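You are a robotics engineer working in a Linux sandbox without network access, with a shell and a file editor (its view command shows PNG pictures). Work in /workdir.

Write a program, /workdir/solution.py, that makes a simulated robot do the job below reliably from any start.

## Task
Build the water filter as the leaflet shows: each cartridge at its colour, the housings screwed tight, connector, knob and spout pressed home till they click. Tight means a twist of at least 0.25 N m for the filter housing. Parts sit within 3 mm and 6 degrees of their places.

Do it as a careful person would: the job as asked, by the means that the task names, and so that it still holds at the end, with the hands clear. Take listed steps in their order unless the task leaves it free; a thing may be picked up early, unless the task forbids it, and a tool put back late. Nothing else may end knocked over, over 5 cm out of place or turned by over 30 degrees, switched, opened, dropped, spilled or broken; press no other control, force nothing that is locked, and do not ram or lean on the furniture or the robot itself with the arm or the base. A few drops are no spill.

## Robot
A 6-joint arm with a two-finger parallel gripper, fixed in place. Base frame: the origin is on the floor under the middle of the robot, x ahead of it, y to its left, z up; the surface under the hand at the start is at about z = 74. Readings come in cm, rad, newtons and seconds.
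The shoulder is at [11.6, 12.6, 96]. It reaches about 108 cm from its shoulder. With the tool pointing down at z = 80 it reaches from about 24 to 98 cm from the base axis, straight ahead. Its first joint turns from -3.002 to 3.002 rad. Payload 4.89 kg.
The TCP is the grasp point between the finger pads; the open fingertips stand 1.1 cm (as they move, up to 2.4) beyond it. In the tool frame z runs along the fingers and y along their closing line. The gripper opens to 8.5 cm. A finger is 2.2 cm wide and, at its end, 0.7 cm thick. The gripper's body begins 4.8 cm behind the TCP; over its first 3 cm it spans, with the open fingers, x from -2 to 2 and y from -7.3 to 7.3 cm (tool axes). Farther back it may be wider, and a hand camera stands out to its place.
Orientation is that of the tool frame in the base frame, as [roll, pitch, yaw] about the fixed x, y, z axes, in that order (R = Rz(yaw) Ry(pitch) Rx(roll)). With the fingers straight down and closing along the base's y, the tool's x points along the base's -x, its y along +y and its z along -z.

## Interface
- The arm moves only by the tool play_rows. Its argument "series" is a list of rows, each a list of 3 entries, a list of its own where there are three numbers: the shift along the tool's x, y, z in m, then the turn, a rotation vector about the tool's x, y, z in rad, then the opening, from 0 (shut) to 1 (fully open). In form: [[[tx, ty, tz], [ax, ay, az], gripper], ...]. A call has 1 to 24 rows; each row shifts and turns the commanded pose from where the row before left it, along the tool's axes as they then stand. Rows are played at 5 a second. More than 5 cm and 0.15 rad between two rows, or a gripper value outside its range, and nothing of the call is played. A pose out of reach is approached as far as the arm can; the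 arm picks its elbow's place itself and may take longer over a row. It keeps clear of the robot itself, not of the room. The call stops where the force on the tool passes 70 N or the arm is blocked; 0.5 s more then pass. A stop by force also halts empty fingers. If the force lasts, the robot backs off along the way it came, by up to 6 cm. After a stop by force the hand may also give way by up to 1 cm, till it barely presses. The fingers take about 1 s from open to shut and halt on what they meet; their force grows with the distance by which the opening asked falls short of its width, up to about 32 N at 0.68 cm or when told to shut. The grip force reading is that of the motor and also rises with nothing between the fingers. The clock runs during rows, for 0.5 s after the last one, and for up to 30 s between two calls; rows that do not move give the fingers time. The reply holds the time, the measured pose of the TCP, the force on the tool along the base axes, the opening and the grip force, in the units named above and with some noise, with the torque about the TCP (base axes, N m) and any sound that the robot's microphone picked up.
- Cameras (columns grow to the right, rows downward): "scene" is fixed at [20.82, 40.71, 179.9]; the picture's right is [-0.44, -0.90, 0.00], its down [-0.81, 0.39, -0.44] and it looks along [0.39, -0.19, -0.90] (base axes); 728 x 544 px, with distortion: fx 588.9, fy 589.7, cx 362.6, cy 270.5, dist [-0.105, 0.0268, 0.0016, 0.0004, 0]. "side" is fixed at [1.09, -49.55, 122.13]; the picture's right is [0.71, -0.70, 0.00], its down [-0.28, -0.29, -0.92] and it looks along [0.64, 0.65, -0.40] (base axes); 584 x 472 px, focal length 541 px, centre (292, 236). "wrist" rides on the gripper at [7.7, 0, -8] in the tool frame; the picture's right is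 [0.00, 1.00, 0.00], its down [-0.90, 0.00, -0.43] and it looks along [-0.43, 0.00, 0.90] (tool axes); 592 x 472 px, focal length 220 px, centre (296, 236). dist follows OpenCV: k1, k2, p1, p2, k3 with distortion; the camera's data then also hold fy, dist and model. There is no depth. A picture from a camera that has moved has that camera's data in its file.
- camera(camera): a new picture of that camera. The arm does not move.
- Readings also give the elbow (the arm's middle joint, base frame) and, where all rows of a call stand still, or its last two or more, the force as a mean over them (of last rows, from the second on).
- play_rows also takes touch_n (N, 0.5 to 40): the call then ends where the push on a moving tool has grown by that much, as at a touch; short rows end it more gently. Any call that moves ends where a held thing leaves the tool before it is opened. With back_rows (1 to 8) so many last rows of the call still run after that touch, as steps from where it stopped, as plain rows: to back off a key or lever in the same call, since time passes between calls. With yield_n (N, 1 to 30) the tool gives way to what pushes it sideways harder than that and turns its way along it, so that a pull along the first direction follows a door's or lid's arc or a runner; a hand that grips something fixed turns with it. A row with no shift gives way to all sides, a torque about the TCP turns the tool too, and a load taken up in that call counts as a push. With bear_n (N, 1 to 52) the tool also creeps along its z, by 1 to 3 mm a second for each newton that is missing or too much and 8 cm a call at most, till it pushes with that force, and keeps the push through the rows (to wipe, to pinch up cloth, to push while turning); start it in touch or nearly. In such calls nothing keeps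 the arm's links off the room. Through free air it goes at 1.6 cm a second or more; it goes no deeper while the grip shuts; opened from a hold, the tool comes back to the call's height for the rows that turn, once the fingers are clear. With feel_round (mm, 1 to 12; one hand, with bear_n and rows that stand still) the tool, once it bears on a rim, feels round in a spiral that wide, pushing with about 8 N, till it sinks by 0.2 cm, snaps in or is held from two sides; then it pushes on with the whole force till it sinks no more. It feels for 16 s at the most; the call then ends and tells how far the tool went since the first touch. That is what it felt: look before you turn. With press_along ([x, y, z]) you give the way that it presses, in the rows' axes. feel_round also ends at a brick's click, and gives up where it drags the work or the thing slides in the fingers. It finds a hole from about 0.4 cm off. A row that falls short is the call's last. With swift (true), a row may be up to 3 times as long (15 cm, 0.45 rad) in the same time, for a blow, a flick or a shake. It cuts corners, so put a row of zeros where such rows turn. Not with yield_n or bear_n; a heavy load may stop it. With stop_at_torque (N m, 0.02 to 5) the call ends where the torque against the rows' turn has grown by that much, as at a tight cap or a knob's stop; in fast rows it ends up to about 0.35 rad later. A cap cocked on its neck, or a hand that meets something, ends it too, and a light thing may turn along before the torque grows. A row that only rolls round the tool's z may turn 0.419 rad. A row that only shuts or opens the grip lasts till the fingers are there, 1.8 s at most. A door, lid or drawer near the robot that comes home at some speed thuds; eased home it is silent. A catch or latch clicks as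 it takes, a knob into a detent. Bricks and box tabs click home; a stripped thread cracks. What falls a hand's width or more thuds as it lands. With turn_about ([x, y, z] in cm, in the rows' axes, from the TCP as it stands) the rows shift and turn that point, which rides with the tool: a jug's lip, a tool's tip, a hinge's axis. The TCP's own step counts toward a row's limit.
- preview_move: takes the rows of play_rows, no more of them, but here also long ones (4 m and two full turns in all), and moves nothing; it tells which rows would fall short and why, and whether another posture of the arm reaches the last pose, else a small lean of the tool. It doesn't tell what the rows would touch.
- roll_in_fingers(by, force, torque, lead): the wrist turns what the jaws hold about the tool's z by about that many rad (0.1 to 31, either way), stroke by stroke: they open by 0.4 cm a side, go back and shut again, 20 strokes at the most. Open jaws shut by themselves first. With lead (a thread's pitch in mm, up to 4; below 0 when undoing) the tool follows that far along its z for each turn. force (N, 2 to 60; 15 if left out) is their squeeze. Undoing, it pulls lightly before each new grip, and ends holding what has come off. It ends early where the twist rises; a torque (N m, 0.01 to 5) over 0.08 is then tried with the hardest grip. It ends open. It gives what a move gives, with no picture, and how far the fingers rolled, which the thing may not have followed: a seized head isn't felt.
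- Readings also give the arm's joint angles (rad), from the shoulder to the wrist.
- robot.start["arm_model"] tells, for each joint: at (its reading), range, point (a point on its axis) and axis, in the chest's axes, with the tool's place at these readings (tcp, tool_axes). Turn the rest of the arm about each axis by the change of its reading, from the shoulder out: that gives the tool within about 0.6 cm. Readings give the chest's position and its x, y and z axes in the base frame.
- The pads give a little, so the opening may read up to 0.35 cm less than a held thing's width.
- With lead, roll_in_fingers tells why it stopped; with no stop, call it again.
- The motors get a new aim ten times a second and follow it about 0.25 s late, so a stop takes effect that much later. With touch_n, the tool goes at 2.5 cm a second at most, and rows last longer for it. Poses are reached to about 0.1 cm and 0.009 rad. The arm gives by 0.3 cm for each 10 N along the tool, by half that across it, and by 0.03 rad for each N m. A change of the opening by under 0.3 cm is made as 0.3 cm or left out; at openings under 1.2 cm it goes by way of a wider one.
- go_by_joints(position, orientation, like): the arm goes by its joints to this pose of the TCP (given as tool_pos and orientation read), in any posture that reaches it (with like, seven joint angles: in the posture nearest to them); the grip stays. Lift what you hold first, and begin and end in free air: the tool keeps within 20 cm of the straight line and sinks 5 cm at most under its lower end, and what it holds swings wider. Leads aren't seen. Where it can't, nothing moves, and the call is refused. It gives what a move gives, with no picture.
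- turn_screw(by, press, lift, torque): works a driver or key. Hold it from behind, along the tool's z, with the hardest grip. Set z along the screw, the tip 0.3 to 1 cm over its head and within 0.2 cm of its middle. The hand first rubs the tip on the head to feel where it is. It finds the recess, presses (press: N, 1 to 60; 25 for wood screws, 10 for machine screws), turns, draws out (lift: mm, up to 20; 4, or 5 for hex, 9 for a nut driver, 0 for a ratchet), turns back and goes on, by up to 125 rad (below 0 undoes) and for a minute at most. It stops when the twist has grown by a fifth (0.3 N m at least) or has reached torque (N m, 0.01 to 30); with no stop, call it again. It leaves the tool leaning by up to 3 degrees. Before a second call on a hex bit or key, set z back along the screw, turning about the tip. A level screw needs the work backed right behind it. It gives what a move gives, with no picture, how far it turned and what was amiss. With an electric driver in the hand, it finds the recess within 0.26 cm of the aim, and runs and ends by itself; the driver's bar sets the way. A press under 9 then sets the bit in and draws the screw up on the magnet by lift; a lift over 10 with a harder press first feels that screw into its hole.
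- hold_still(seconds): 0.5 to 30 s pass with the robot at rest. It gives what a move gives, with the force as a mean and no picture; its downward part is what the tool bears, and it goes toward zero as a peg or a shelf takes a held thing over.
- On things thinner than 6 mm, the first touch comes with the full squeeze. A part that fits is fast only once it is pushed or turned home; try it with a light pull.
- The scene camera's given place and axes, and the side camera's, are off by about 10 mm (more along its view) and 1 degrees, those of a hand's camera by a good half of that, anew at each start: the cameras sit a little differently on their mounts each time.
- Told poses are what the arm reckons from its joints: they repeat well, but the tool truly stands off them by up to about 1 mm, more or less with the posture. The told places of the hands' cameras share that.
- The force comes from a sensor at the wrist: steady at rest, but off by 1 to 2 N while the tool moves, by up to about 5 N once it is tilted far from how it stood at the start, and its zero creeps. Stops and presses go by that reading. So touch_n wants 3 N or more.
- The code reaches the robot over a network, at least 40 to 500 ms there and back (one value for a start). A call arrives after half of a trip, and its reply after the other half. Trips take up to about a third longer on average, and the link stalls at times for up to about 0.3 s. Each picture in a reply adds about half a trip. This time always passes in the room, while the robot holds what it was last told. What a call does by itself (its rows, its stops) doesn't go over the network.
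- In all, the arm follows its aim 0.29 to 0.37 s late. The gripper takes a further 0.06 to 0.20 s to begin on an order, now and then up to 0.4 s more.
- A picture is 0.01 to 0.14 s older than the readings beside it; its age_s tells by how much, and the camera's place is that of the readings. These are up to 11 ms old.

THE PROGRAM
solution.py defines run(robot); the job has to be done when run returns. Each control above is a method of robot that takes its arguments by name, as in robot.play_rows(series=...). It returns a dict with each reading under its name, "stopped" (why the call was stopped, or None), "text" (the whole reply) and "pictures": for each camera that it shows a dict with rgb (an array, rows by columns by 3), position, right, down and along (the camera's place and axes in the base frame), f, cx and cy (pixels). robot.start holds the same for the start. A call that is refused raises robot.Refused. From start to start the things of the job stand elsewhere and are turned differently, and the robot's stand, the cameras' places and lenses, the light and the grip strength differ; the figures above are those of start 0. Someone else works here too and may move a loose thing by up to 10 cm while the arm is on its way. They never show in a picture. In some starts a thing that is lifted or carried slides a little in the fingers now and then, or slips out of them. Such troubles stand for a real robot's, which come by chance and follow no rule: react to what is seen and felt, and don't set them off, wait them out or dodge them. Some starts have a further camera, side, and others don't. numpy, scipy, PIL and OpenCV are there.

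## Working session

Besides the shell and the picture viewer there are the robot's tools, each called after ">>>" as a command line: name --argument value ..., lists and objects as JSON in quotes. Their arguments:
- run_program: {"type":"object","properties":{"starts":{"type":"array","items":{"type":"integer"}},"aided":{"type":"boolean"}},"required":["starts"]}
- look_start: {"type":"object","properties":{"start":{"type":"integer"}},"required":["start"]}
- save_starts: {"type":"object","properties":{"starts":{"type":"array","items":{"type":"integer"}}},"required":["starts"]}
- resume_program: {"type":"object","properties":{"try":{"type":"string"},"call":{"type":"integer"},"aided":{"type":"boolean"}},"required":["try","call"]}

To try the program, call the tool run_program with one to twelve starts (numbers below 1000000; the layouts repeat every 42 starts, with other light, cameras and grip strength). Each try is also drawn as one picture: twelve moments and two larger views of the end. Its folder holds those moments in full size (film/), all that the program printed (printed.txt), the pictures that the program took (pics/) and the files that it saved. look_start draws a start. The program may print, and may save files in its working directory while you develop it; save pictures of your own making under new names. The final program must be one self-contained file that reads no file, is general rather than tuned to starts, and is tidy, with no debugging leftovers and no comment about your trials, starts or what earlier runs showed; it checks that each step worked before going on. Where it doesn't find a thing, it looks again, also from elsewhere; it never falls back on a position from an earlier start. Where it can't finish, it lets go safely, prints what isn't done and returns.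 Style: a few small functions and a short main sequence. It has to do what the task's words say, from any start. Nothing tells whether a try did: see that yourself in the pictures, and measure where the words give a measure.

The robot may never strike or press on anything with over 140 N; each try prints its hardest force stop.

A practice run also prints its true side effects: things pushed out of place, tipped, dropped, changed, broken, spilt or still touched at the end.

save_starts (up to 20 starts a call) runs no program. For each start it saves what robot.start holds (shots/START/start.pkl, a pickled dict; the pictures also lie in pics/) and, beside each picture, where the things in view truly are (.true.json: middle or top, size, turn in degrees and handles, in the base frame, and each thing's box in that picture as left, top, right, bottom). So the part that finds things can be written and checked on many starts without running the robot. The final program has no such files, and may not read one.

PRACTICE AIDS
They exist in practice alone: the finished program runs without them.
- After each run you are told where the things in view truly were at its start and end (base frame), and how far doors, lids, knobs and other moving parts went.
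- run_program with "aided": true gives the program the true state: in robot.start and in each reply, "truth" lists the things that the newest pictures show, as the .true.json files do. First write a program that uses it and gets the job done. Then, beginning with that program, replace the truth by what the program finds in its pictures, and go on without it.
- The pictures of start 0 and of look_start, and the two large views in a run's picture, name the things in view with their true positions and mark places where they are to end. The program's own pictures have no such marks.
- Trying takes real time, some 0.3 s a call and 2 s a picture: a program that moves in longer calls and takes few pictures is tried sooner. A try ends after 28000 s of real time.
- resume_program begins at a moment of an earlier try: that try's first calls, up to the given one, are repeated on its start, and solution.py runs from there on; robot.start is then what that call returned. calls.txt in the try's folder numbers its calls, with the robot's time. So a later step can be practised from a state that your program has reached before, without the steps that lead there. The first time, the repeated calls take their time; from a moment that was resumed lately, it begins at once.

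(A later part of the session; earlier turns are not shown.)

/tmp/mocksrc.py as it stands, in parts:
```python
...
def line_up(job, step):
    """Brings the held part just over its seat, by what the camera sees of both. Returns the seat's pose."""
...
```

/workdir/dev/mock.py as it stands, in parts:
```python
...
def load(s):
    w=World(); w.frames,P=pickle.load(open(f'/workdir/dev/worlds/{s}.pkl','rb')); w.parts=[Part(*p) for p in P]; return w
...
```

>>> run_program --starts '[212,213,214,215,216,217,218,219,220,221,222,223]'

```text
start 212: the program ran to its end; ended at 1130 s after 528 calls; force stops 0; side effects: none; picture: runs/023_start212/film.png
truly, at the start (base frame, cm): filter base middle [59.6, 13.3, 76.6], turned -91.0 degrees; housing seal middle [53.0, 53.5, 75.9], turned -90.0 degrees; sediment cartridge middle [77.1, 42.7, 78.2], turned -161.0 degrees; end cap middle [65.9, 65.3, 74.6], turned 77.0 degrees; housing seal middle [53.0, 46.5, 75.9], turned -90.0 degrees; carbon cartridge middle [68.9, 29.9, 75.9], turned 179.0 degrees; end cap middle [61.0, 46.5, 75.6], turned -90.0 degrees; housing seal middle [53.0, 39.5, 75.9], turned -90.0 degrees; mineral cartridge middle [66.7, 45.8, 79.2], turned -89.0 degrees; end cap middle [34.2, 36.1, 74.6], turned 138.0 degrees; spout collar middle [48.0, -13.8, 75.2], turned -14.0 degrees; filter housing middle [67.1, -10.8, 77.7], turned -13.0 degrees; filter housing middle [69.0, -19.5, 79.9], turned -90.0 degrees; filter housing middle [69.0, -27.3, 79.9], turned -90.0 degrees; hose connector middle [43.1, -6.8, 74.9], turned 178.0 degrees; filter spout middle [56.3, -27.5, 82.9], turned -90.0 degrees
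truly, at the end (base frame, cm): filter base middle [59.5, 13.3, 76.6], turned -91.0 degrees; housing seal middle [59.4, 7.6, 77.0], turned -135.0 degrees; sediment cartridge middle [59.8, 24.6, 81.0], turned -162.0 degrees; end cap middle [59.4, 7.6, 85.0], turned 31.0 degrees; housing seal middle [59.6, 16.0, 77.0], turned -121.0 degrees; carbon cartridge middle [59.6, 16.0, 81.0], turned 117.0 degrees; end cap middle [59.6, 16.1, 85.0], turned -106.0 degrees; housing seal middle [59.8, 24.5, 77.0], turned -105.0 degrees; mineral cartridge middle [59.4, 7.6, 81.0], turned -121.0 degrees; end cap middle [59.8, 24.6, 85.0], turned 122.0 degrees; spout collar middle [60.9, 1.3, 77.4], turned -153.0 degrees; filter housing middle [59.4, 7.6, 82.1], turned 107.0 degrees; filter housing middle [59.8, 24.5, 82.1], turned -53.0 degrees; filter housing middle [59.6, 16.0, 82.1], turned -55.0 degrees; hose connector middle [59.9, 29.9, 78.8], turned 157.0 degrees; filter spout middle [58.1, 1.4, 84.8], turned -91.0 degrees
The filter is built.

start 213: the program ran to its end; ended at 1201 s after 500 calls; force stops 0; side effects: none; picture: runs/023_start213/film.png
truly, at the start (base frame, cm): filter base middle [57.3, 19.5, 76.6], turned -81.0 degrees; housing seal middle [53.7, 60.0, 75.9], turned -91.0 degrees; sediment cartridge middle [68.8, 54.8, 79.2], turned 82.0 degrees; end cap middle [61.5, 46.6, 75.6], turned 24.0 degrees; housing seal middle [53.6, 53.0, 75.9], turned -91.0 degrees; carbon cartridge middle [69.4, 45.7, 79.2], turned -91.0 degrees; end cap middle [61.6, 52.9, 75.6], turned -91.0 degrees; housing seal middle [53.4, 46.0, 75.9], turned -91.0 degrees; mineral cartridge middle [71.8, 70.7, 75.8], turned 180.0 degrees; end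 cap middle [39.6, 51.5, 74.6], turned 157.0 degrees; spout collar middle [48.3, -17.6, 75.3], turned 159.0 degrees; filter housing middle [69.0, -6.7, 79.9], turned -90.0 degrees; filter housing middle [69.0, -14.5, 79.9], turned -90.0 degrees; filter housing middle [69.0, -22.3, 79.9], turned -90.0 degrees; hose connector middle [46.6, -11.3, 74.9], turned -79.0 degrees; filter spout middle [56.3, -22.5, 82.9], turned -90.0 degrees
truly, at the end (base frame, cm): filter base middle [57.2, 19.5, 76.6], turned -81.0 degrees; housing seal middle [58.1, 13.8, 77.0], turned -144.0 degrees; sediment cartridge middle [55.4, 30.5, 81.0], turned 76.0 degrees; end cap middle [56.8, 22.1, 85.0], turned 3.0 degrees; housing seal middle [56.8, 22.1, 77.0], turned -112.0 degrees; carbon cartridge middle [56.8, 22.1, 81.0], turned -112.0 degrees; end cap middle [58.2, 13.7, 85.0], turned -112.0 degrees; housing seal middle [55.4, 30.5, 77.0], turned -111.0 degrees; mineral cartridge middle [58.2, 13.7, 81.0], turned 89.0 degrees; end cap middle [55.4, 30.5, 85.0], turned 121.0 degrees; spout collar middle [60.8, 7.9, 77.4], turned 35.0 degrees; filter housing middle [55.4, 30.5, 82.1], turned -44.0 degrees; filter housing middle [56.8, 22.1, 82.1], turned -57.0 degrees; filter housing middle [58.2, 13.7, 82.1], turned -42.0 degrees; hose connector middle [54.6, 35.9, 78.8], turned 168.0 degrees; filter spout middle [58.0, 7.5, 84.8], turned -81.0 degrees
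The filter is built.

start 214: the program ran to its end; ended at 1163 s after 546 calls; force stops 0; side effects: none; picture: runs/023_start214/film.png
truly, at the start (base frame, cm): filter base middle [61.6, 29.7, 76.6], turned -101.0 degrees; housing seal middle [53.0, 68.5, 75.9], turned -90.0 degrees; sediment cartridge middle [79.7, 62.5, 75.9], turned -93.0 degrees; end cap middle [67.5, 70.1, 75.6], turned 37.0 degrees; housing seal middle [53.0, 61.5, 75.9], turned -90.0 degrees; carbon cartridge middle [67.2, 60.6, 79.2], turned 98.0 degrees; end cap middle [61.0, 61.5, 75.6], turned -90.0 degrees; housing seal middle [53.0, 54.5, 75.9], turned -90.0 degrees; mineral cartridge middle [64.5, 77.3, 78.2], turned 114.0 degrees; end cap middle [44.0, 73.6, 74.6], turned -161.0 degrees; spout collar middle [38.2, -10.8, 74.6], turned 76.0 degrees; filter housing middle [69.0, 3.3, 79.9], turned -90.0 degrees; filter housing middle [69.0, -4.5, 79.9], turned -90.0 degrees; filter housing middle [69.0, -12.3, 79.9], turned -90.0 degrees; hose connector middle [47.5, 2.1, 74.9], turned -170.0 degrees; filter spout middle [56.3, -12.5, 82.9], turned -90.0 degrees
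truly, at the end (base frame, cm): filter base middle [61.5, 29.7, 76.6], turned -101.0 degrees; housing seal middle [60.3, 24.0, 77.0], turned -133.0 degrees; sediment cartridge middle [63.7, 40.6, 81.0], turned -127.0 degrees; end cap middle [60.4, 24.0, 85.0], turned -4.0 degrees; housing seal middle [62.0, 32.4, 77.0], turned -118.0 degrees; carbon cartridge middle [62.0, 32.3, 81.0], turned 87.0 degrees; end cap middle [63.6, 40.6, 85.0], turned -116.0 degrees; housing seal middle [63.7, 40.7, 77.0], turned -118.0 degrees; mineral cartridge middle [60.4, 24.0, 81.0], turned 72.0 degrees; end cap middle [62.0, 32.3, 85.0], turned 143.0 degrees; spout collar middle [60.7, 17.6, 77.4], turned -71.0 degrees; filter housing middle [63.7, 40.6, 82.1], turned -62.0 degrees; filter housing middle [62.0, 32.3, 82.1], turned -62.0 degrees; filter housing middle [60.3, 24.0, 82.1], turned -48.0 degrees; hose connector middle [64.7, 45.9, 78.8], turned -148.0 degrees; filter spout middle [58.0, 18.1, 84.8], turned -100.0 degrees
The filter is built.

start 215: the program ran to its end; ended at 986 s after 505 calls; force stops 0; side effects: none; picture: runs/023_start215/film.png
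truly, at the start (base frame, cm): filter base middle [59.3, 25.6, 76.6], turned -94.0 degrees; housing seal middle [53.0, 63.5, 75.9], turned -90.0 degrees; sediment cartridge middle [72.2, 56.0, 79.2], turned -90.0 degrees; end cap middle [42.4, 48.8, 74.6], turned -147.0 degrees; housing seal middle [53.0, 56.5, 75.9], turned -90.0 degrees; carbon cartridge middle [66.0, 50.0, 79.2], turned 149.0 degrees; end cap middle [61.0, 56.5, 75.6], turned -90.0 degrees; housing seal middle [53.0, 49.5, 75.9], turned -90.0 degrees; mineral cartridge middle [71.1, 69.6, 78.2], turned -164.0 degrees; end cap middle [48.5, 23.8, 74.6], turned 132.0 degrees; spout collar middle [80.9, -7.1, 74.6], turned 77.0 degrees; filter housing middle [69.0, -1.7, 79.9], turned -90.0 degrees; filter housing middle [68.0, -8.4, 77.7], turned 150.0 degrees; filter housing middle [69.0, -17.3, 79.9], turned -90.0 degrees; hose connector middle [47.1, -3.7, 74.9], turned 136.0 degrees; filter spout middle [56.3, -17.5, 82.9], turned -90.0 degrees
truly, at the end (base frame, cm): filter base middle [59.3, 25.6, 76.6], turned -94.0 degrees; housing seal middle [58.9, 19.8, 77.0], turned -138.0 degrees; sediment cartridge middle [60.0, 36.7, 81.0], turned -92.0 degrees; end cap middle [59.5, 28.3, 85.0], turned 180.0 degrees; housing seal middle [59.5, 28.4, 77.0], turned -124.0 degrees; carbon cartridge middle [59.4, 28.3, 81.0], turned 131.0 degrees; end cap middle [59.0, 19.8, 85.0], turned -124.0 degrees; housing seal middle [60.0, 36.7, 77.0], turned -91.0 degrees; mineral cartridge middle [59.0, 19.8, 81.0], turned 162.0 degrees; end cap middle [60.0, 36.7, 85.0], turned 99.0 degrees; spout collar middle [60.2, 13.6, 77.4], turned 163.0 degrees; filter housing middle [60.0, 36.8, 82.1], turned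 -55.0 degrees; filter housing middle [58.9, 19.8, 82.1], turned 9.0 degrees; filter housing middle [59.5, 28.3, 82.1], turned -42.0 degrees; hose connector middle [60.3, 42.2, 78.8], turned -145.0 degrees; filter spout middle [57.4, 13.7, 84.8], turned -93.0 degrees
The filter is built.

start 216: the program ran to its end; ended at 1257 s after 620 calls; force stops 0; side effects: none; picture: runs/023_start216/film.png
truly, at the start (base frame, cm): filter base middle [56.8, 10.2, 76.6], turned -96.0 degrees; housing seal middle [52.7, 49.5, 75.9], turned -90.0 degrees; sediment cartridge middle [74.8, 46.3, 78.2], turned 79.0 degrees; end cap middle [57.6, 61.8, 74.6], turned 58.0 degrees; housing seal middle [52.8, 42.5, 75.9], turned -90.0 degrees; carbon cartridge middle [66.3, 35.8, 79.2], turned 37.0 degrees; end cap middle [60.8, 42.6, 75.6], turned -90.0 degrees; housing seal middle [52.8, 35.5, 75.9], turned -90.0 degrees; mineral cartridge middle [62.6, 50.8, 79.2], turned 162.0 degrees; end cap middle [76.0, 36.4, 74.6], turned 91.0 degrees; spout collar middle [48.2, -31.5, 75.3], turned 9.0 degrees; filter housing middle [67.0, -15.4, 77.7], turned 90.0 degrees; filter housing middle [68.7, -28.8, 77.7], turned 65.0 degrees; filter housing middle [78.7, -31.9, 76.7], turned -107.0 degrees; hose connector middle [44.1, -24.2, 74.9], turned 37.0 degrees; filter spout middle [56.3, -32.5, 82.9], turned -90.0 degrees
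truly, at the end (base frame, cm): filter base middle [56.8, 10.2, 76.6], turned -96.0 degrees; housing seal middle [56.2, 4.5, 77.0], turned -140.0 degrees; sediment cartridge middle [57.9, 21.3, 81.0], turned 64.0 degrees; end cap middle [56.3, 4.4, 85.0], turned 23.0 degrees; housing seal middle [57.0, 13.0, 77.0], turned -142.0 degrees; carbon cartridge middle [57.1, 12.8, 81.0], turned 16.0 degrees; end cap middle [57.9, 21.3, 85.0], turned -77.0 degrees; housing seal middle [57.9, 21.2, 77.0], turned -96.0 degrees; mineral cartridge middle [56.3, 4.4, 81.0], turned 126.0 degrees; end cap middle [57.1, 12.9, 85.0], turned 6.0 degrees; spout collar middle [57.2, -1.9, 77.4], turned 46.0 degrees; filter housing middle [57.9, 21.3, 82.1], turned 132.0 degrees; filter housing middle [57.1, 12.9, 82.1], turned 155.0 degrees; filter housing middle [56.2, 4.4, 82.1], turned 93.0 degrees; hose connector middle [58.4, 26.7, 78.8], turned 127.0 degrees; filter spout middle [54.5, -1.7, 84.8], turned -95.0 degrees
The filter is built.

start 217: the program ran to its end; ended at 1389 s after 679 calls; force stops 0; side effects: none; picture: runs/023_start217/film.png
truly, at the start (base frame, cm): filter base middle [59.3, 20.2, 76.6], turned -95.0 degrees; housing seal middle [53.0, 58.5, 75.9], turned -90.0 degrees; sediment cartridge middle [71.5, 51.6, 79.2], turned 156.0 degrees; end cap middle [62.4, 62.7, 75.4], turned -134.0 degrees; housing seal middle [53.0, 51.5, 75.9], turned -90.0 degrees; carbon cartridge middle [71.8, 45.2, 79.2], turned -59.0 degrees; end cap middle [61.0, 51.5, 75.6], turned -90.0 degrees; housing seal middle [53.0, 44.5, 75.9], turned -90.0 degrees; mineral cartridge middle [75.8, 64.7, 78.2], turned -141.0 degrees; end cap middle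 [46.8, 29.6, 74.6], turned -17.0 degrees; spout collar middle [49.4, -17.6, 75.6], turned -25.0 degrees; filter housing middle [69.0, -6.7, 79.9], turned -90.0 degrees; filter housing middle [69.0, -14.5, 79.9], turned -90.0 degrees; filter housing middle [77.2, -17.1, 76.7], turned 81.0 degrees; hose connector middle [50.8, -4.4, 75.9], turned -179.0 degrees; filter spout middle [56.3, -22.5, 82.9], turned -90.0 degrees
truly, at the end (base frame, cm): filter base middle [59.2, 20.2, 76.6], turned -96.0 degrees; housing seal middle [58.6, 14.5, 77.0], turned -141.0 degrees; sediment cartridge middle [60.2, 31.4, 81.0], turned 134.0 degrees; end cap middle [58.6, 14.4, 85.0], turned 136.0 degrees; housing seal middle [59.5, 23.0, 77.0], turned -127.0 degrees; carbon cartridge middle [59.5, 22.9, 81.0], turned 11.0 degrees; end cap middle [59.5, 22.9, 85.0], turned -111.0 degrees; housing seal middle [60.3, 31.3, 77.0], turned -110.0 degrees; mineral cartridge middle [58.6, 14.4, 81.0], turned 55.0 degrees; end cap middle [60.2, 31.4, 85.0], turned -7.0 degrees; spout collar middle [59.6, 8.2, 77.4], turned 38.0 degrees; filter housing middle [60.3, 31.4, 82.1], turned -72.0 degrees; filter housing middle [59.5, 22.9, 82.1], turned -58.0 degrees; filter housing middle [58.6, 14.5, 82.1], turned 124.0 degrees; hose connector middle [60.8, 36.8, 78.8], turned -144.0 degrees; filter spout middle [56.9, 8.2, 84.8], turned -92.0 degrees
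The filter is built.

start 218: the program ran to its end; ended at 1141 s after 516 calls; force stops 0; side effects: none; picture: runs/023_start218/film.png
truly, at the start (base frame, cm): filter base middle [64.8, 20.3, 76.6], turned -93.0 degrees; housing seal middle [58.0, 58.5, 75.9], turned -90.0 degrees; sediment cartridge middle [73.3, 52.1, 79.2], turned 77.0 degrees; end cap middle [74.5, 58.4, 75.6], turned -173.0 degrees; housing seal middle [58.0, 51.5, 75.9], turned -90.0 degrees; carbon cartridge middle [77.2, 45.7, 79.2], turned -78.0 degrees; end cap middle [66.0, 51.5, 75.6], turned -90.0 degrees; housing seal middle [58.0, 44.5, 75.9], turned -90.0 degrees; mineral cartridge middle [65.1, 65.3, 78.2], turned 47.0 degrees; end cap middle [66.9, 72.6, 74.6], turned 50.0 degrees; spout collar middle [47.8, 11.3, 74.6], turned -46.0 degrees; filter housing middle [74.0, -6.7, 79.9], turned -90.0 degrees; filter housing middle [74.0, -14.5, 79.9], turned -90.0 degrees; filter housing middle [82.6, -17.7, 76.7], turned 68.0 degrees; hose connector middle [49.6, -11.6, 74.9], turned -78.0 degrees; filter spout middle [61.3, -22.5, 82.9], turned -90.0 degrees
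truly, at the end (base frame, cm): filter base middle [64.7, 20.3, 76.6], turned -93.0 degrees; housing seal middle [64.4, 14.6, 77.0], turned -125.0 degrees; sediment cartridge middle [65.4, 31.5, 81.0], turned 58.0 degrees; end cap middle [64.8, 23.0, 85.0], turned -117.0 degrees; housing seal middle [64.9, 22.9, 77.0], turned -112.0 degrees; carbon cartridge middle [64.8, 23.0, 81.0], turned -96.0 degrees; end cap middle [65.4, 31.5, 85.0], turned -93.0 degrees; housing seal middle [65.4, 31.5, 77.0], turned -108.0 degrees; mineral cartridge middle [64.4, 14.5, 81.0], turned -2.0 degrees; end cap middle [64.4, 14.5, 85.0], turned 168.0 degrees; spout collar middle [65.7, 8.2, 77.4], turned 26.0 degrees; filter housing middle [65.4, 31.5, 82.1], turned -56.0 degrees; filter housing middle [64.9, 23.0, 82.1], turned -55.0 degrees; filter housing middle [64.4, 14.5, 82.1], turned 150.0 degrees; hose connector middle [65.7, 36.9, 78.8], turned 170.0 degrees; filter spout middle [62.8, 8.3, 84.8], turned -92.0 degrees
The filter is built.

start 219: the program ran to its end; ended at 1251 s after 663 calls; force stops 0; side effects: none; picture: runs/023_start219/film.png
truly, at the start (base frame, cm): filter base middle [66.7, 20.3, 76.6], turned -97.0 degrees; housing seal middle [61.1, 61.1, 75.9], turned -94.0 degrees; sediment cartridge middle [79.6, 58.4, 79.2], turned 170.0 degrees; end cap middle [40.2, 40.5, 74.6], turned 137.0 degrees; housing seal middle [60.7, 54.1, 75.9], turned -94.0 degrees; carbon cartridge middle [83.2, 49.3, 78.2], turned -137.0 degrees; end cap middle [68.7, 53.6, 75.6], turned -94.0 degrees; housing seal middle [60.2, 47.1, 75.9], turned -94.0 degrees; mineral cartridge middle [67.8, 68.4, 78.2], turned 173.0 degrees; end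 cap middle [51.7, 21.6, 74.6], turned -175.0 degrees; spout collar middle [44.7, -22.4, 74.6], turned -39.0 degrees; filter housing middle [80.5, -7.0, 77.3], turned 0.0 degrees; filter housing middle [74.0, -14.5, 79.9], turned -90.0 degrees; filter housing middle [82.5, -22.1, 77.2], turned -14.0 degrees; hose connector middle [59.8, -1.2, 74.9], turned 102.0 degrees; filter spout middle [61.3, -22.5, 82.9], turned -90.0 degrees
truly, at the end (base frame, cm): filter base middle [66.7, 20.3, 76.6], turned -97.0 degrees; housing seal middle [66.0, 14.5, 77.0], turned -129.0 degrees; sediment cartridge middle [68.1, 31.4, 81.0], turned 144.0 degrees; end cap middle [67.0, 22.9, 85.0], turned 102.0 degrees; housing seal middle [67.0, 23.0, 77.0], turned -131.0 degrees; carbon cartridge middle [67.0, 22.9, 81.0], turned -159.0 degrees; end cap middle [66.0, 14.5, 85.0], turned -145.0 degrees; housing seal middle [68.1, 31.3, 77.0], turned -118.0 degrees; mineral cartridge middle [66.0, 14.5, 81.0], turned 120.0 degrees; end cap middle [68.1, 31.4, 85.0], turned 178.0 degrees; spout collar middle [66.8, 8.2, 77.4], turned 89.0 degrees; filter housing middle [66.0, 14.5, 82.1], turned 148.0 degrees; filter housing middle [68.1, 31.4, 82.1], turned -58.0 degrees; filter housing middle [67.0, 22.9, 82.1], turned 109.0 degrees; hose connector middle [68.7, 36.7, 78.8], turned 168.0 degrees; filter spout middle [64.0, 8.5, 84.8], turned -97.0 degrees
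The filter is built.

start 220: the program ran to its end; ended at 1719 s after 761 calls; force stops 0; side effects: none; picture: runs/023_start220/film.png
truly, at the start (base frame, cm): filter base middle [59.0, 24.0, 76.6], turned -90.0 degrees; housing seal middle [53.0, 63.5, 75.9], turned -90.0 degrees; sediment cartridge middle [70.1, 59.7, 79.2], turned 18.0 degrees; end cap middle [69.5, 37.5, 74.6], turned -12.0 degrees; housing seal middle [53.0, 56.5, 75.9], turned -90.0 degrees; carbon cartridge middle [68.4, 47.9, 79.2], turned 29.0 degrees; end cap middle [61.0, 56.5, 75.6], turned -90.0 degrees; housing seal middle [53.0, 49.5, 75.9], turned -90.0 degrees; mineral cartridge middle [65.0, 69.1, 78.2], turned 105.0 degrees; end cap middle [82.9, 66.6, 74.6], turned -40.0 degrees; spout collar middle [48.6, -8.6, 75.4], turned -144.0 degrees; filter housing middle [67.2, -0.2, 77.7], turned -7.0 degrees; filter housing middle [72.3, -8.8, 77.7], turned 0.0 degrees; filter housing middle [69.0, -17.3, 79.9], turned -90.0 degrees; hose connector middle [46.9, -0.5, 74.9], turned -81.0 degrees; filter spout middle [56.3, -17.5, 82.9], turned -90.0 degrees
truly, at the end (base frame, cm): filter base middle [59.0, 23.9, 76.6], turned -90.0 degrees; housing seal middle [58.9, 18.2, 77.0], turned -136.0 degrees; sediment cartridge middle [59.0, 35.2, 81.0], turned 3.0 degrees; end cap middle [59.0, 35.2, 85.0], turned -42.0 degrees; housing seal middle [58.9, 26.7, 77.0], turned -116.0 degrees; carbon cartridge middle [59.0, 26.6, 81.0], turned 14.0 degrees; end cap middle [59.0, 26.6, 85.0], turned -105.0 degrees; housing seal middle [58.9, 35.2, 77.0], turned -121.0 degrees; mineral cartridge middle [59.0, 18.1, 81.0], turned 60.0 degrees; end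 cap middle [59.0, 18.1, 85.0], turned 95.0 degrees; spout collar middle [60.6, 11.9, 77.4], turned 124.0 degrees; filter housing middle [59.0, 26.6, 82.1], turned 177.0 degrees; filter housing middle [59.0, 18.1, 82.1], turned 128.0 degrees; filter housing middle [59.0, 35.1, 82.1], turned -51.0 degrees; hose connector middle [59.0, 40.5, 78.8], turned 156.0 degrees; filter spout middle [57.8, 11.9, 84.8], turned -90.0 degrees
The filter is built.

start 221: the program ran to its end; ended at 1432 s after 711 calls; force stops 0; side effects: none; picture: runs/023_start221/film.png
truly, at the start (base frame, cm): filter base middle [66.0, 13.0, 76.6], turned -84.0 degrees; housing seal middle [58.0, 53.5, 75.9], turned -90.0 degrees; sediment cartridge middle [74.0, 46.5, 79.2], turned -90.0 degrees; end cap middle [79.1, 55.5, 75.2], turned 76.0 degrees; housing seal middle [58.0, 46.5, 75.9], turned -90.0 degrees; carbon cartridge middle [72.8, 37.3, 79.2], turned 114.0 degrees; end cap middle [66.0, 46.5, 75.6], turned -90.0 degrees; housing seal middle [58.0, 39.5, 75.9], turned -90.0 degrees; mineral cartridge middle [63.7, 60.2, 78.2], turned -42.0 degrees; end cap middle [84.4, 46.6, 74.6], turned 74.0 degrees; spout collar middle [53.1, 0.0, 74.6], turned -25.0 degrees; filter housing middle [73.0, -12.4, 77.7], turned 178.0 degrees; filter housing middle [74.0, -19.5, 79.9], turned -90.0 degrees; filter housing middle [79.4, -27.4, 77.5], turned 0.0 degrees; hose connector middle [50.6, -16.0, 74.9], turned 102.0 degrees; filter spout middle [61.3, -27.5, 82.9], turned -90.0 degrees
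truly, at the end (base frame, cm): filter base middle [66.1, 13.0, 76.6], turned -84.0 degrees; housing seal middle [66.6, 7.1, 77.0], turned -128.0 degrees; sediment cartridge middle [65.0, 24.1, 81.0], turned -115.0 degrees; end cap middle [66.6, 7.2, 85.0], turned 41.0 degrees; housing seal middle [65.8, 15.6, 77.0], turned -115.0 degrees; carbon cartridge middle [65.8, 15.7, 81.0], turned 104.0 degrees; end cap middle [65.0, 24.1, 85.0], turned -129.0 degrees; housing seal middle [65.0, 24.0, 77.0], turned -109.0 degrees; mineral cartridge middle [66.6, 7.2, 81.0], turned -82.0 degrees; end cap middle [65.8, 15.6, 85.0], turned 34.0 degrees; spout collar middle [68.8, 1.1, 77.4], turned 81.0 degrees; filter housing middle [65.8, 15.7, 82.1], turned 1.0 degrees; filter housing middle [64.9, 24.1, 82.1], turned -104.0 degrees; filter housing middle [66.6, 7.2, 82.1], turned 68.0 degrees; hose connector middle [64.4, 29.5, 78.8], turned 176.0 degrees; filter spout middle [66.1, 0.9, 84.8], turned -83.0 degrees
The filter is built.

start 222: the program ran to its end; ended at 934 s after 466 calls; force stops 0; side effects: none; picture: runs/023_start222/film.png
truly, at the start (base frame, cm): filter base middle [60.5, 14.5, 76.6], turned -91.0 degrees; housing seal middle [53.0, 53.5, 75.9], turned -90.0 degrees; sediment cartridge middle [67.1, 46.8, 79.2], turned 36.0 degrees; end cap middle [70.8, 66.1, 74.6], turned 60.0 degrees; housing seal middle [53.0, 46.5, 75.9], turned -90.0 degrees; carbon cartridge middle [62.7, 38.7, 79.2], turned -12.0 degrees; end cap middle [61.0, 46.5, 75.6], turned -90.0 degrees; housing seal middle [53.0, 39.5, 75.9], turned -90.0 degrees; mineral cartridge middle [61.3, 59.5, 78.2], turned -45.0 degrees; end cap middle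 [48.9, 5.0, 74.6], turned 0.0 degrees; spout collar middle [36.0, -8.1, 74.6], turned 118.0 degrees; filter housing middle [69.0, -11.7, 79.9], turned -90.0 degrees; filter housing middle [69.0, -19.5, 79.9], turned -90.0 degrees; filter housing middle [69.0, -27.3, 79.9], turned -90.0 degrees; hose connector middle [52.6, -8.3, 75.9], turned -117.0 degrees; filter spout middle [56.3, -27.5, 82.9], turned -90.0 degrees
truly, at the end (base frame, cm): filter base middle [60.5, 14.5, 76.6], turned -91.0 degrees; housing seal middle [60.3, 8.7, 77.0], turned -135.0 degrees; sediment cartridge middle [60.8, 25.7, 81.0], turned 19.0 degrees; end cap middle [60.4, 8.7, 85.0], turned 28.0 degrees; housing seal middle [60.5, 17.2, 77.0], turned -122.0 degrees; carbon cartridge middle [60.5, 17.1, 81.0], turned -43.0 degrees; end cap middle [60.6, 17.2, 85.0], turned -106.0 degrees; housing seal middle [60.7, 25.6, 77.0], turned -109.0 degrees; mineral cartridge middle [60.4, 8.6, 81.0], turned -91.0 degrees; end cap middle [60.8, 25.7, 85.0], turned 28.0 degrees; spout collar middle [61.8, 2.4, 77.4], turned 117.0 degrees; filter housing middle [60.7, 25.7, 82.1], turned -52.0 degrees; filter housing middle [60.5, 17.2, 82.1], turned -53.0 degrees; filter housing middle [60.4, 8.7, 82.1], turned -53.0 degrees; hose connector middle [60.8, 31.1, 78.8], turned 12.0 degrees; filter spout middle [59.0, 2.5, 84.8], turned -91.0 degrees
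The filter is built.

start 223: the program ran to its end; ended at 1129 s after 563 calls; force stops 0; side effects: none; picture: runs/023_start223/film.png
truly, at the start (base frame, cm): filter base middle [58.9, 23.5, 76.6], turned -89.0 degrees; housing seal middle [53.0, 63.5, 75.9], turned -90.0 degrees; sediment cartridge middle [68.3, 60.5, 79.2], turned 84.0 degrees; end cap middle [68.2, 44.2, 75.1], turned 11.0 degrees; housing seal middle [53.0, 56.5, 75.9], turned -90.0 degrees; carbon cartridge middle [65.8, 50.9, 79.2], turned 103.0 degrees; end cap middle [61.0, 56.5, 75.6], turned -90.0 degrees; housing seal middle [53.0, 49.5, 75.9], turned -90.0 degrees; mineral cartridge middle [70.8, 73.8, 75.8], turned -2.0 degrees; end cap middle [32.6, 47.4, 74.6], turned -128.0 degrees; spout collar middle [47.6, 24.9, 74.6], turned 14.0 degrees; filter housing middle [68.5, -3.8, 77.7], turned -84.0 degrees; filter housing middle [77.9, -7.9, 76.7], turned 110.0 degrees; filter housing middle [65.7, -14.2, 77.7], turned 4.0 degrees; hose connector middle [49.1, -2.8, 75.9], turned 116.0 degrees; filter spout middle [56.3, -17.5, 82.9], turned -90.0 degrees
truly, at the end (base frame, cm): filter base middle [58.8, 23.4, 76.6], turned -88.0 degrees; housing seal middle [59.1, 17.7, 77.0], turned -134.0 degrees; sediment cartridge middle [58.6, 34.6, 81.0], turned 71.0 degrees; end cap middle [58.7, 26.1, 85.0], turned -68.0 degrees; housing seal middle [58.7, 26.1, 77.0], turned -119.0 degrees; carbon cartridge middle [58.7, 26.1, 81.0], turned 90.0 degrees; end cap middle [58.9, 17.6, 85.0], turned -103.0 degrees; housing seal middle [58.5, 34.5, 77.0], turned -105.0 degrees; mineral cartridge middle [59.0, 17.6, 81.0], turned -118.0 degrees; end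 cap middle [58.5, 34.6, 85.0], turned -142.0 degrees; spout collar middle [60.8, 11.4, 77.4], turned 30.0 degrees; filter housing middle [58.8, 26.1, 82.1], turned 177.0 degrees; filter housing middle [59.0, 17.6, 82.1], turned -4.0 degrees; filter housing middle [58.5, 34.6, 82.1], turned 168.0 degrees; hose connector middle [58.4, 40.0, 78.8], turned -160.0 degrees; filter spout middle [58.0, 11.3, 84.8], turned -88.0 degrees
The filter is built.
```

```bash
cd /workdir; tail -42 runs/023_start217/calls.txt | cut -c1-260; ls runs/023_start217 runs/023_start217/pics | head -20; ls runs/023_start217/pics | tail -8
```

```text
638 1304.2 s camera
639 1314.5 s play_rows
640 1314.7 s camera
641 1316.0 s play_rows
642 1317.3 s play_rows
643 1320.1 s play_rows
644 1321.8 s play_rows
645 1324.0 s play_rows
646 1329.0 s play_rows
647 1329.2 s camera
648 1331.8 s play_rows
649 1331.9 s camera
650 1333.5 s play_rows
651 1335.9 s play_rows
652 1337.9 s play_rows
653 1339.2 s play_rows
654 1341.0 s play_rows
655 1341.2 s camera
656 1345.5 s play_rows
657 1345.7 s camera
658 1347.7 s play_rows
659 1347.8 s camera
660 1354.2 s play_rows
661 1354.3 s camera
662 1355.8 s play_rows
663 1357.9 s play_rows
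664 1359.5 s play_rows
665 1361.6 s play_rows
666 1365.9 s play_rows
667 1366.1 s camera
668 1369.7 s play_rows
669 1369.8 s camera
670 1372.5 s play_rows
671 1373.7 s play_rows
672 1375.0 s play_rows
673 1377.4 s play_rows
674 1379.1 s play_rows
675 1383.4 s play_rows
676 1384.6 s play_rows
677 1386.5 s play_rows
678 1386.7 s camera
679 1388.9 s play_rows
runs/023_start217:
calls.txt
film
film.png
pics
printed.txt
solution.py

runs/023_start217/pics:
000_scene.json
000_scene.png
000_side.json
000_side.png
000_wrist.json
000_wrist.png
003_wrist.json
003_wrist.png
006_wrist.json
006_wrist.png
008_wrist.json
716_wrist.json
716_wrist.png
722_wrist.json
722_wrist.png
724_wrist.json
724_wrist.png
733_wrist.json
733_wrist.png
```

```bash
cd /workdir && cat runs/023_start217/pics/733_wrist.json | tr -d '\n ' | cut -c1-600; echo; ls runs/023_start217/pics/*wrist.png | tail -8; sed -n '/^class Tube/,/^Kind/p;/^SPOUT/p' dev/src/35_shapes.py | head -70; python3 - <<'E'
import cv2,glob,numpy as np
fs=sorted(glob.glob('runs/023_start217/pics/*wrist.png'))[-6:]
im=[cv2.imread(f) for f in fs]
cv2.imwrite('pics/a.png',np.vstack([np.hstack(im[:3]),np.hstack(im[3:])]))
E
```

```text
{"position":[47.09,9.41,101.68],"right":[0.1045,0.9945,-0.0026],"down":[0.5622,-0.0569,0.825],"along":[0.8203,-0.0876,-0.5651],"f":219.7,"cx":296.0,"cy":236.0,"age_s":0.102}

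runs/023_start217/pics/704_wrist.png
runs/023_start217/pics/710_wrist.png
runs/023_start217/pics/712_wrist.png
runs/023_start217/pics/714_wrist.png
runs/023_start217/pics/716_wrist.png
runs/023_start217/pics/722_wrist.png
runs/023_start217/pics/724_wrist.png
runs/023_start217/pics/733_wrist.png
class Tube:
    """A tube that bends in the y-z plane, given by points on its middle line, with round fittings as (shape, place)."""

    def __init__(self, line, radius, fittings):
        self.core, self.radius, self.fittings, self.ends_differ = line, radius, fittings, False
        bend, ring = np.cross(X, unit(np.gradient(line, axis=0))), circle(0, 1, 24)[1]
        self.normals = (ring[:, :1] * X + ring[:, 1:2] * bend[:, None]).reshape(-1, 3)
        self.wall = np.repeat(line, len(ring), axis=0) + radius * self.normals
        self.skin = np.vstack([self.wall.reshape(len(line), -1, 3)[::4, ::6].reshape(-1, 3), circle(0, radius, 4)[0]]
                              + [shape.skin[::2] + place for shape, place in fittings])

    def distance(self, points):
        return np.linalg.norm(points[..., None, :] - self.core[::2], axis=-1).min(-1) - self.radius - 0.05

    def hides(self, points, eye):
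        way, offset = unit(eye - points)[:, None], self.core[2:-2] - points[:, None]
        ahead = np.maximum((offset * way).sum(2, keepdims=True), 0)
        return (np.linalg.norm(offset - ahead * way, axis=2) < self.radius - 0.015).any(1)

    def outline(self, eye):
        rays = unit(eye - self.wall)
        grazed = np.abs((self.normals * rays).sum(1)) < 0.13
        sides = self.wall[grazed], unit(np.cross(self.normals, rays)[grazed]), self.normals[grazed], np.zeros(grazed.sum())
        edges = with_fittings([sides], self.fittings, eye)
        return tuple(column[~self.hides(edges[0], eye)] for column in edges)


class Slab:
    """A box with rounded edges, with level rims over it and round fittings as (shape, place)."""

    def __init__(self, length, width, heights, rounding, rims, fittings):
        self.sides = Wire(*border(length - 2 * rounding, width - 2 * rounding, 0, -1, 0.3))
        self.heights, self.rounding, self.rims, self.fittings = heights, rounding, rims, fittings

    def outline(self, eye):
        points, tangents, outward, polarity = self.sides.edges
        beside = ((eye - points) * outward).sum(1) > self.rounding
        core = points + np.outer(np.where(beside, self.heights[0] + self.rounding, self.heights[1] - self.rounding), Z)
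        across = unit(np.cross(tangents, eye - core))
        across *= np.sign((across * outward).sum(1))[:, None]
        return with_fittings([(core + self.rounding * across, tangents, across, polarity), *self.rims], self.fittings, eye)


# ---------------------------------------------------------------- the kit

# Places on the filter's base, whose x runs from the IN port to the knob and whose y points to its back.
DECK = 2.8
NECKS = [np.array([x, 0.0, 4.4]) for x in (-11.2, -2.7, 5.8)]
PORT = np.array([-16.62, 0.0, 4.0])
SOCKET = np.array([11.98, 1.6, 5.0])
STEM = np.array([16.0, -1.8, 4.2])
NECK_RIMS = [rim(neck, 2.02, 48, 1) for neck in NECKS]
SMALL_RIMS = [rim(PORT, 0.5, 14, 1), rim(PORT, 0.9, 20), rim(SOCKET, 0.6, 20, 1), rim(STEM, 0.35, 10)]
BASE_BORDER = border(37.05, 9.52, 2.5, -1)
BASE = Slab(37.05, 9.54, (0.3, DECK), 0.5, NECK_RIMS + [rim(STEM, 0.35, 10)],
            [(Lathe([(DECK - PORT[2], 0, 0.87)], 0.49, 0.2), PORT), (Lathe([(DECK - SOCKET[2], 0, 0.88)], 0.57, 0.2), SOCKET)])

RAIL = 0.7
SPOUT_HOLDER = np.array([8.0, -1.35, BOARD])
SPOUT_HOLDER = np.array([8.0, -1.35, BOARD])
LEAFLET_LEAN = 0.47
LEAFLET_SIDE = 9 * turn(-LEAFLET_LEAN * X) @ Z

# The things that stay where they are: their edges, and their solids as (shape, pose).
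FURNISHINGS = {
    "base": (Wire(*NECK_RIMS, *SMALL_RIMS, *BASE_BORDER),
             [(Block([-18.5, -4.75, 0], [18.5, 4.75, DECK]), pose())]
             + [(Lathe([(0, 0.8, 0.55)]), pose(neck)) for neck in NECKS]
             + [(Lathe([(DECK - place[2], 0, radius)], hole), pose(place))
                for place, radius, hole in [(neck, 2.3, 2.0) for neck in NECKS] + [(PORT, 0.9, 0), (SOCKET, 0.9, 0.6), (STEM, 0.35, 0)]]),
```

View /workdir/pics/a.png

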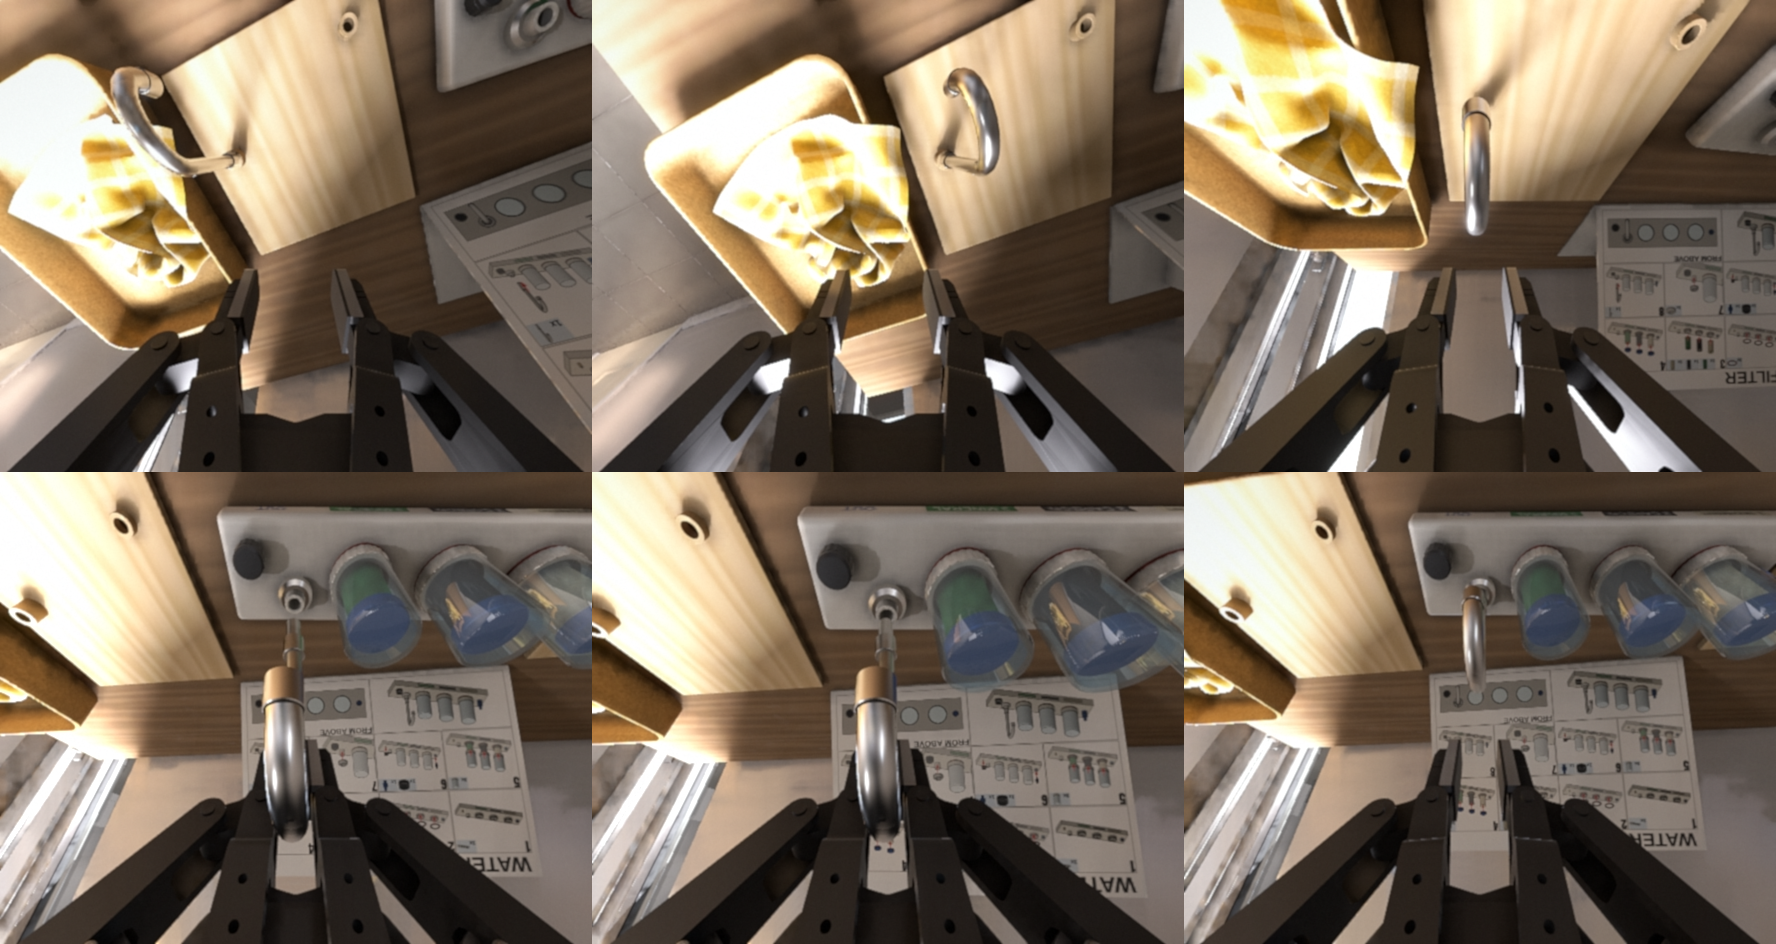

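```bash
cd /workdir/dev && cat off.py | head -50; cat sub.py; python3 - <<'E'
import pickle,glob
f=sorted(glob.glob('../runs/021_start93/v*line_up.pkl'))[-1]
d=pickle.load(open(f,'rb')); print(d.keys()); print([t for t in d['truth'] if 'spout' in t['name']], d['held'])
E
```

```text
import sys,glob,pickle,os
sys.path.insert(0,'/workdir')
for f in sorted(glob.glob('/workdir/dev/src/*.py')): exec(open(f).read())
np.set_printoptions(suppress=True,precision=3,linewidth=170)
def loadv(f):
    d=pickle.load(open(f,'rb')); p=dict(d['pic']); p['rgb']=cv2.imdecode(p['rgb'],1)
    v=View(p,d['tool'],d['mount'] if 'new' in d else inverse(d['tool'])@camera_pose(p)@d['mount'],d['opening']); v.truth=d.get('truth'); v.off=d.get('off'); v.name=f; v.d=d; return v
def loadr(run,*ns): return [loadv(glob.glob(f'/workdir/runs/{run}/v{n:03d}_*.pkl')[0]) for n in ns]
def tru(v,name,near=None):
    L=[t for t in v.truth if name in t['name']]
    if near is not None: L.sort(key=lambda t:np.linalg.norm(np.array(t['centre'])-near))
    return L
def onz(v,px,z):
    d=v.pose[:3,:3]@np.r_[(np.array(px)-v.centre)/v.focal,1]; return v.eye+d*(z-v.eye[2])/d[2]
def tri(vs,pxs):
    A=np.zeros((3,3));b=np.zeros(3)
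    for v,px in zip(vs,pxs):
        d=unit(v.pose[:3,:3]@np.r_[(np.array(px)-v.centre)/v.focal,1]); M=np.eye(3)-np.outer(d,d); A+=M; b+=M@v.eye
    return np.linalg.solve(A,b)
def crop(v,items,size=400,pad=12,dots=True,gamma=.7):
    P=[apply(f,s.outline(apply(inverse(f),v.eye))[0]) for s,f in items]; P=np.vstack(P); px=v.project(P)
    c=(px.max(0)+px.min(0))/2; h=(px.max(0)-px.min(0)).max()/2+pad; k=size/(2*h)
    M=np.array([[k,0,size/2-k*c[0]],[0,k,size/2-k*c[1]]])
    im=cv2.warpAffine((255*(v.rgb/255.)**gamma).astype('u1'),M,(size,size),flags=cv2.INTER_CUBIC)[:,:,::-1].copy()
    if dots:
        for p,ok in zip(px,v.shows(P)):
            if ok: cv2.circle(im,tuple(np.round((M@np.r_[p,1])*16).astype(int).tolist()),14,(0,255,255),-1,cv2.LINE_AA,4)
    return im
def sheet(ims,cols,out='/workdir/pics/a.png'):
    ims=list(ims)
    while len(ims)%cols: ims.append(ims[0]*0)
    cv2.imwrite(out,np.vstack([np.hstack(ims[i:i+cols]) for i in range(0,len(ims),cols)]))
def dimfit(make,p0,sd,cases,slack,reaches=(4,3,2,2,1.5,1.5,1.2)):
    """cases: list of [frame, views]; alternates pose and dimensions jointly by finite differences"""
    p=np.array(p0,float); sd=np.array(sd,float); f0=[c[0].copy() for c in cases]; tot=np.zeros(len(p)+6*len(cases))
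    S=np.diag(1/np.square(np.r_[sd,np.concatenate([c[2] if len(c)>2 else slack for c in cases])]))
    from scipy.spatial import cKDTree
    for reach in reaches:
        sh=make(p); shs=[make(p+0.01*e) for e in np.eye(len(p))]; O=[];W=[];J=[]
        for ci,c in enumerate(cases):
            f=c[0]
            for v in c[1]:
                eye=apply(inverse(f),v.eye); P,T,Ou,pol=sh.outline(eye); seen=v.shows(apply(f,P))
                if seen.sum()<5: continue
                o,w,sl=edge_equations(sh,f,v,reach); P=P[seen]; mv=sl[:,:3]@f[:3,:3]
                j=np.zeros((len(o),len(tot))); j[:,len(p)+6*ci:len(p)+6*ci+6]=sl[:,:6]
                for k,s2 in enumerate(shs):
                    P2,T2=s2.outline(eye)[:2]; d,ix=cKDTree(np.c_[P2,T2]).query(np.c_[P,T[seen]]); D=P2[ix]-P; D-=T2[ix]*(D*T2[ix]).sum(1)[:,None]
                    j[:,k]=np.where(np.linalg.norm(D,axis=1)<0.025,(D*mv).sum(1)/0.01,0)
                O.append(o);W.append(w);J.append(j)
def sub(f,a,b):
    f='/workdir/dev/'+(f if '.' in f else 'src/'+{'geo':'10_geometry','arm':'20_arm','vis':'30_vision','sha':'35_shapes','fin':'40_find','wor':'45_world','pla':'50_plan','loo':'60_look','wrk':'70_work'}[f]+'.py')
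    s=open(f).read(); assert s.count(a)==1,(f,s.count(a),a); open(f,'w').write(s.replace(a,b))
dict_keys(['pic', 'mount', 'tool', 'opening', 'truth', 'new', 't', 'frames', 'parts', 'held'])
[{'name': 'spout collar', 'centre': [66.8, 8.2, 77.4], 'size': [3.3, 3.3, 1.2], 'yaw': -11.0, 'tilt': 0, 'foot_top_z': [76.8, 78.0]}, {'name': 'filter spout', 'centre': [64.0, 8.3, 88.2], 'size': [1.6, 7.2, 16.1], 'yaw': -96.0, 'tilt': 1, 'foot_top_z': [80.2, 96.3]}] (15, array([[ 5.51412553e-01, -5.22889281e-03, -8.34216312e-01,
         8.39672638e+00],
       [ 3.36560919e-03, -9.99958275e-01,  8.49241819e-03,
        -3.70983230e-02],
       [-8.34225910e-01, -7.49047208e-03, -5.51371947e-01,
         8.10282459e+00],
       [ 0.00000000e+00,  0.00000000e+00,  0.00000000e+00,
         1.00000000e+00]]))
```

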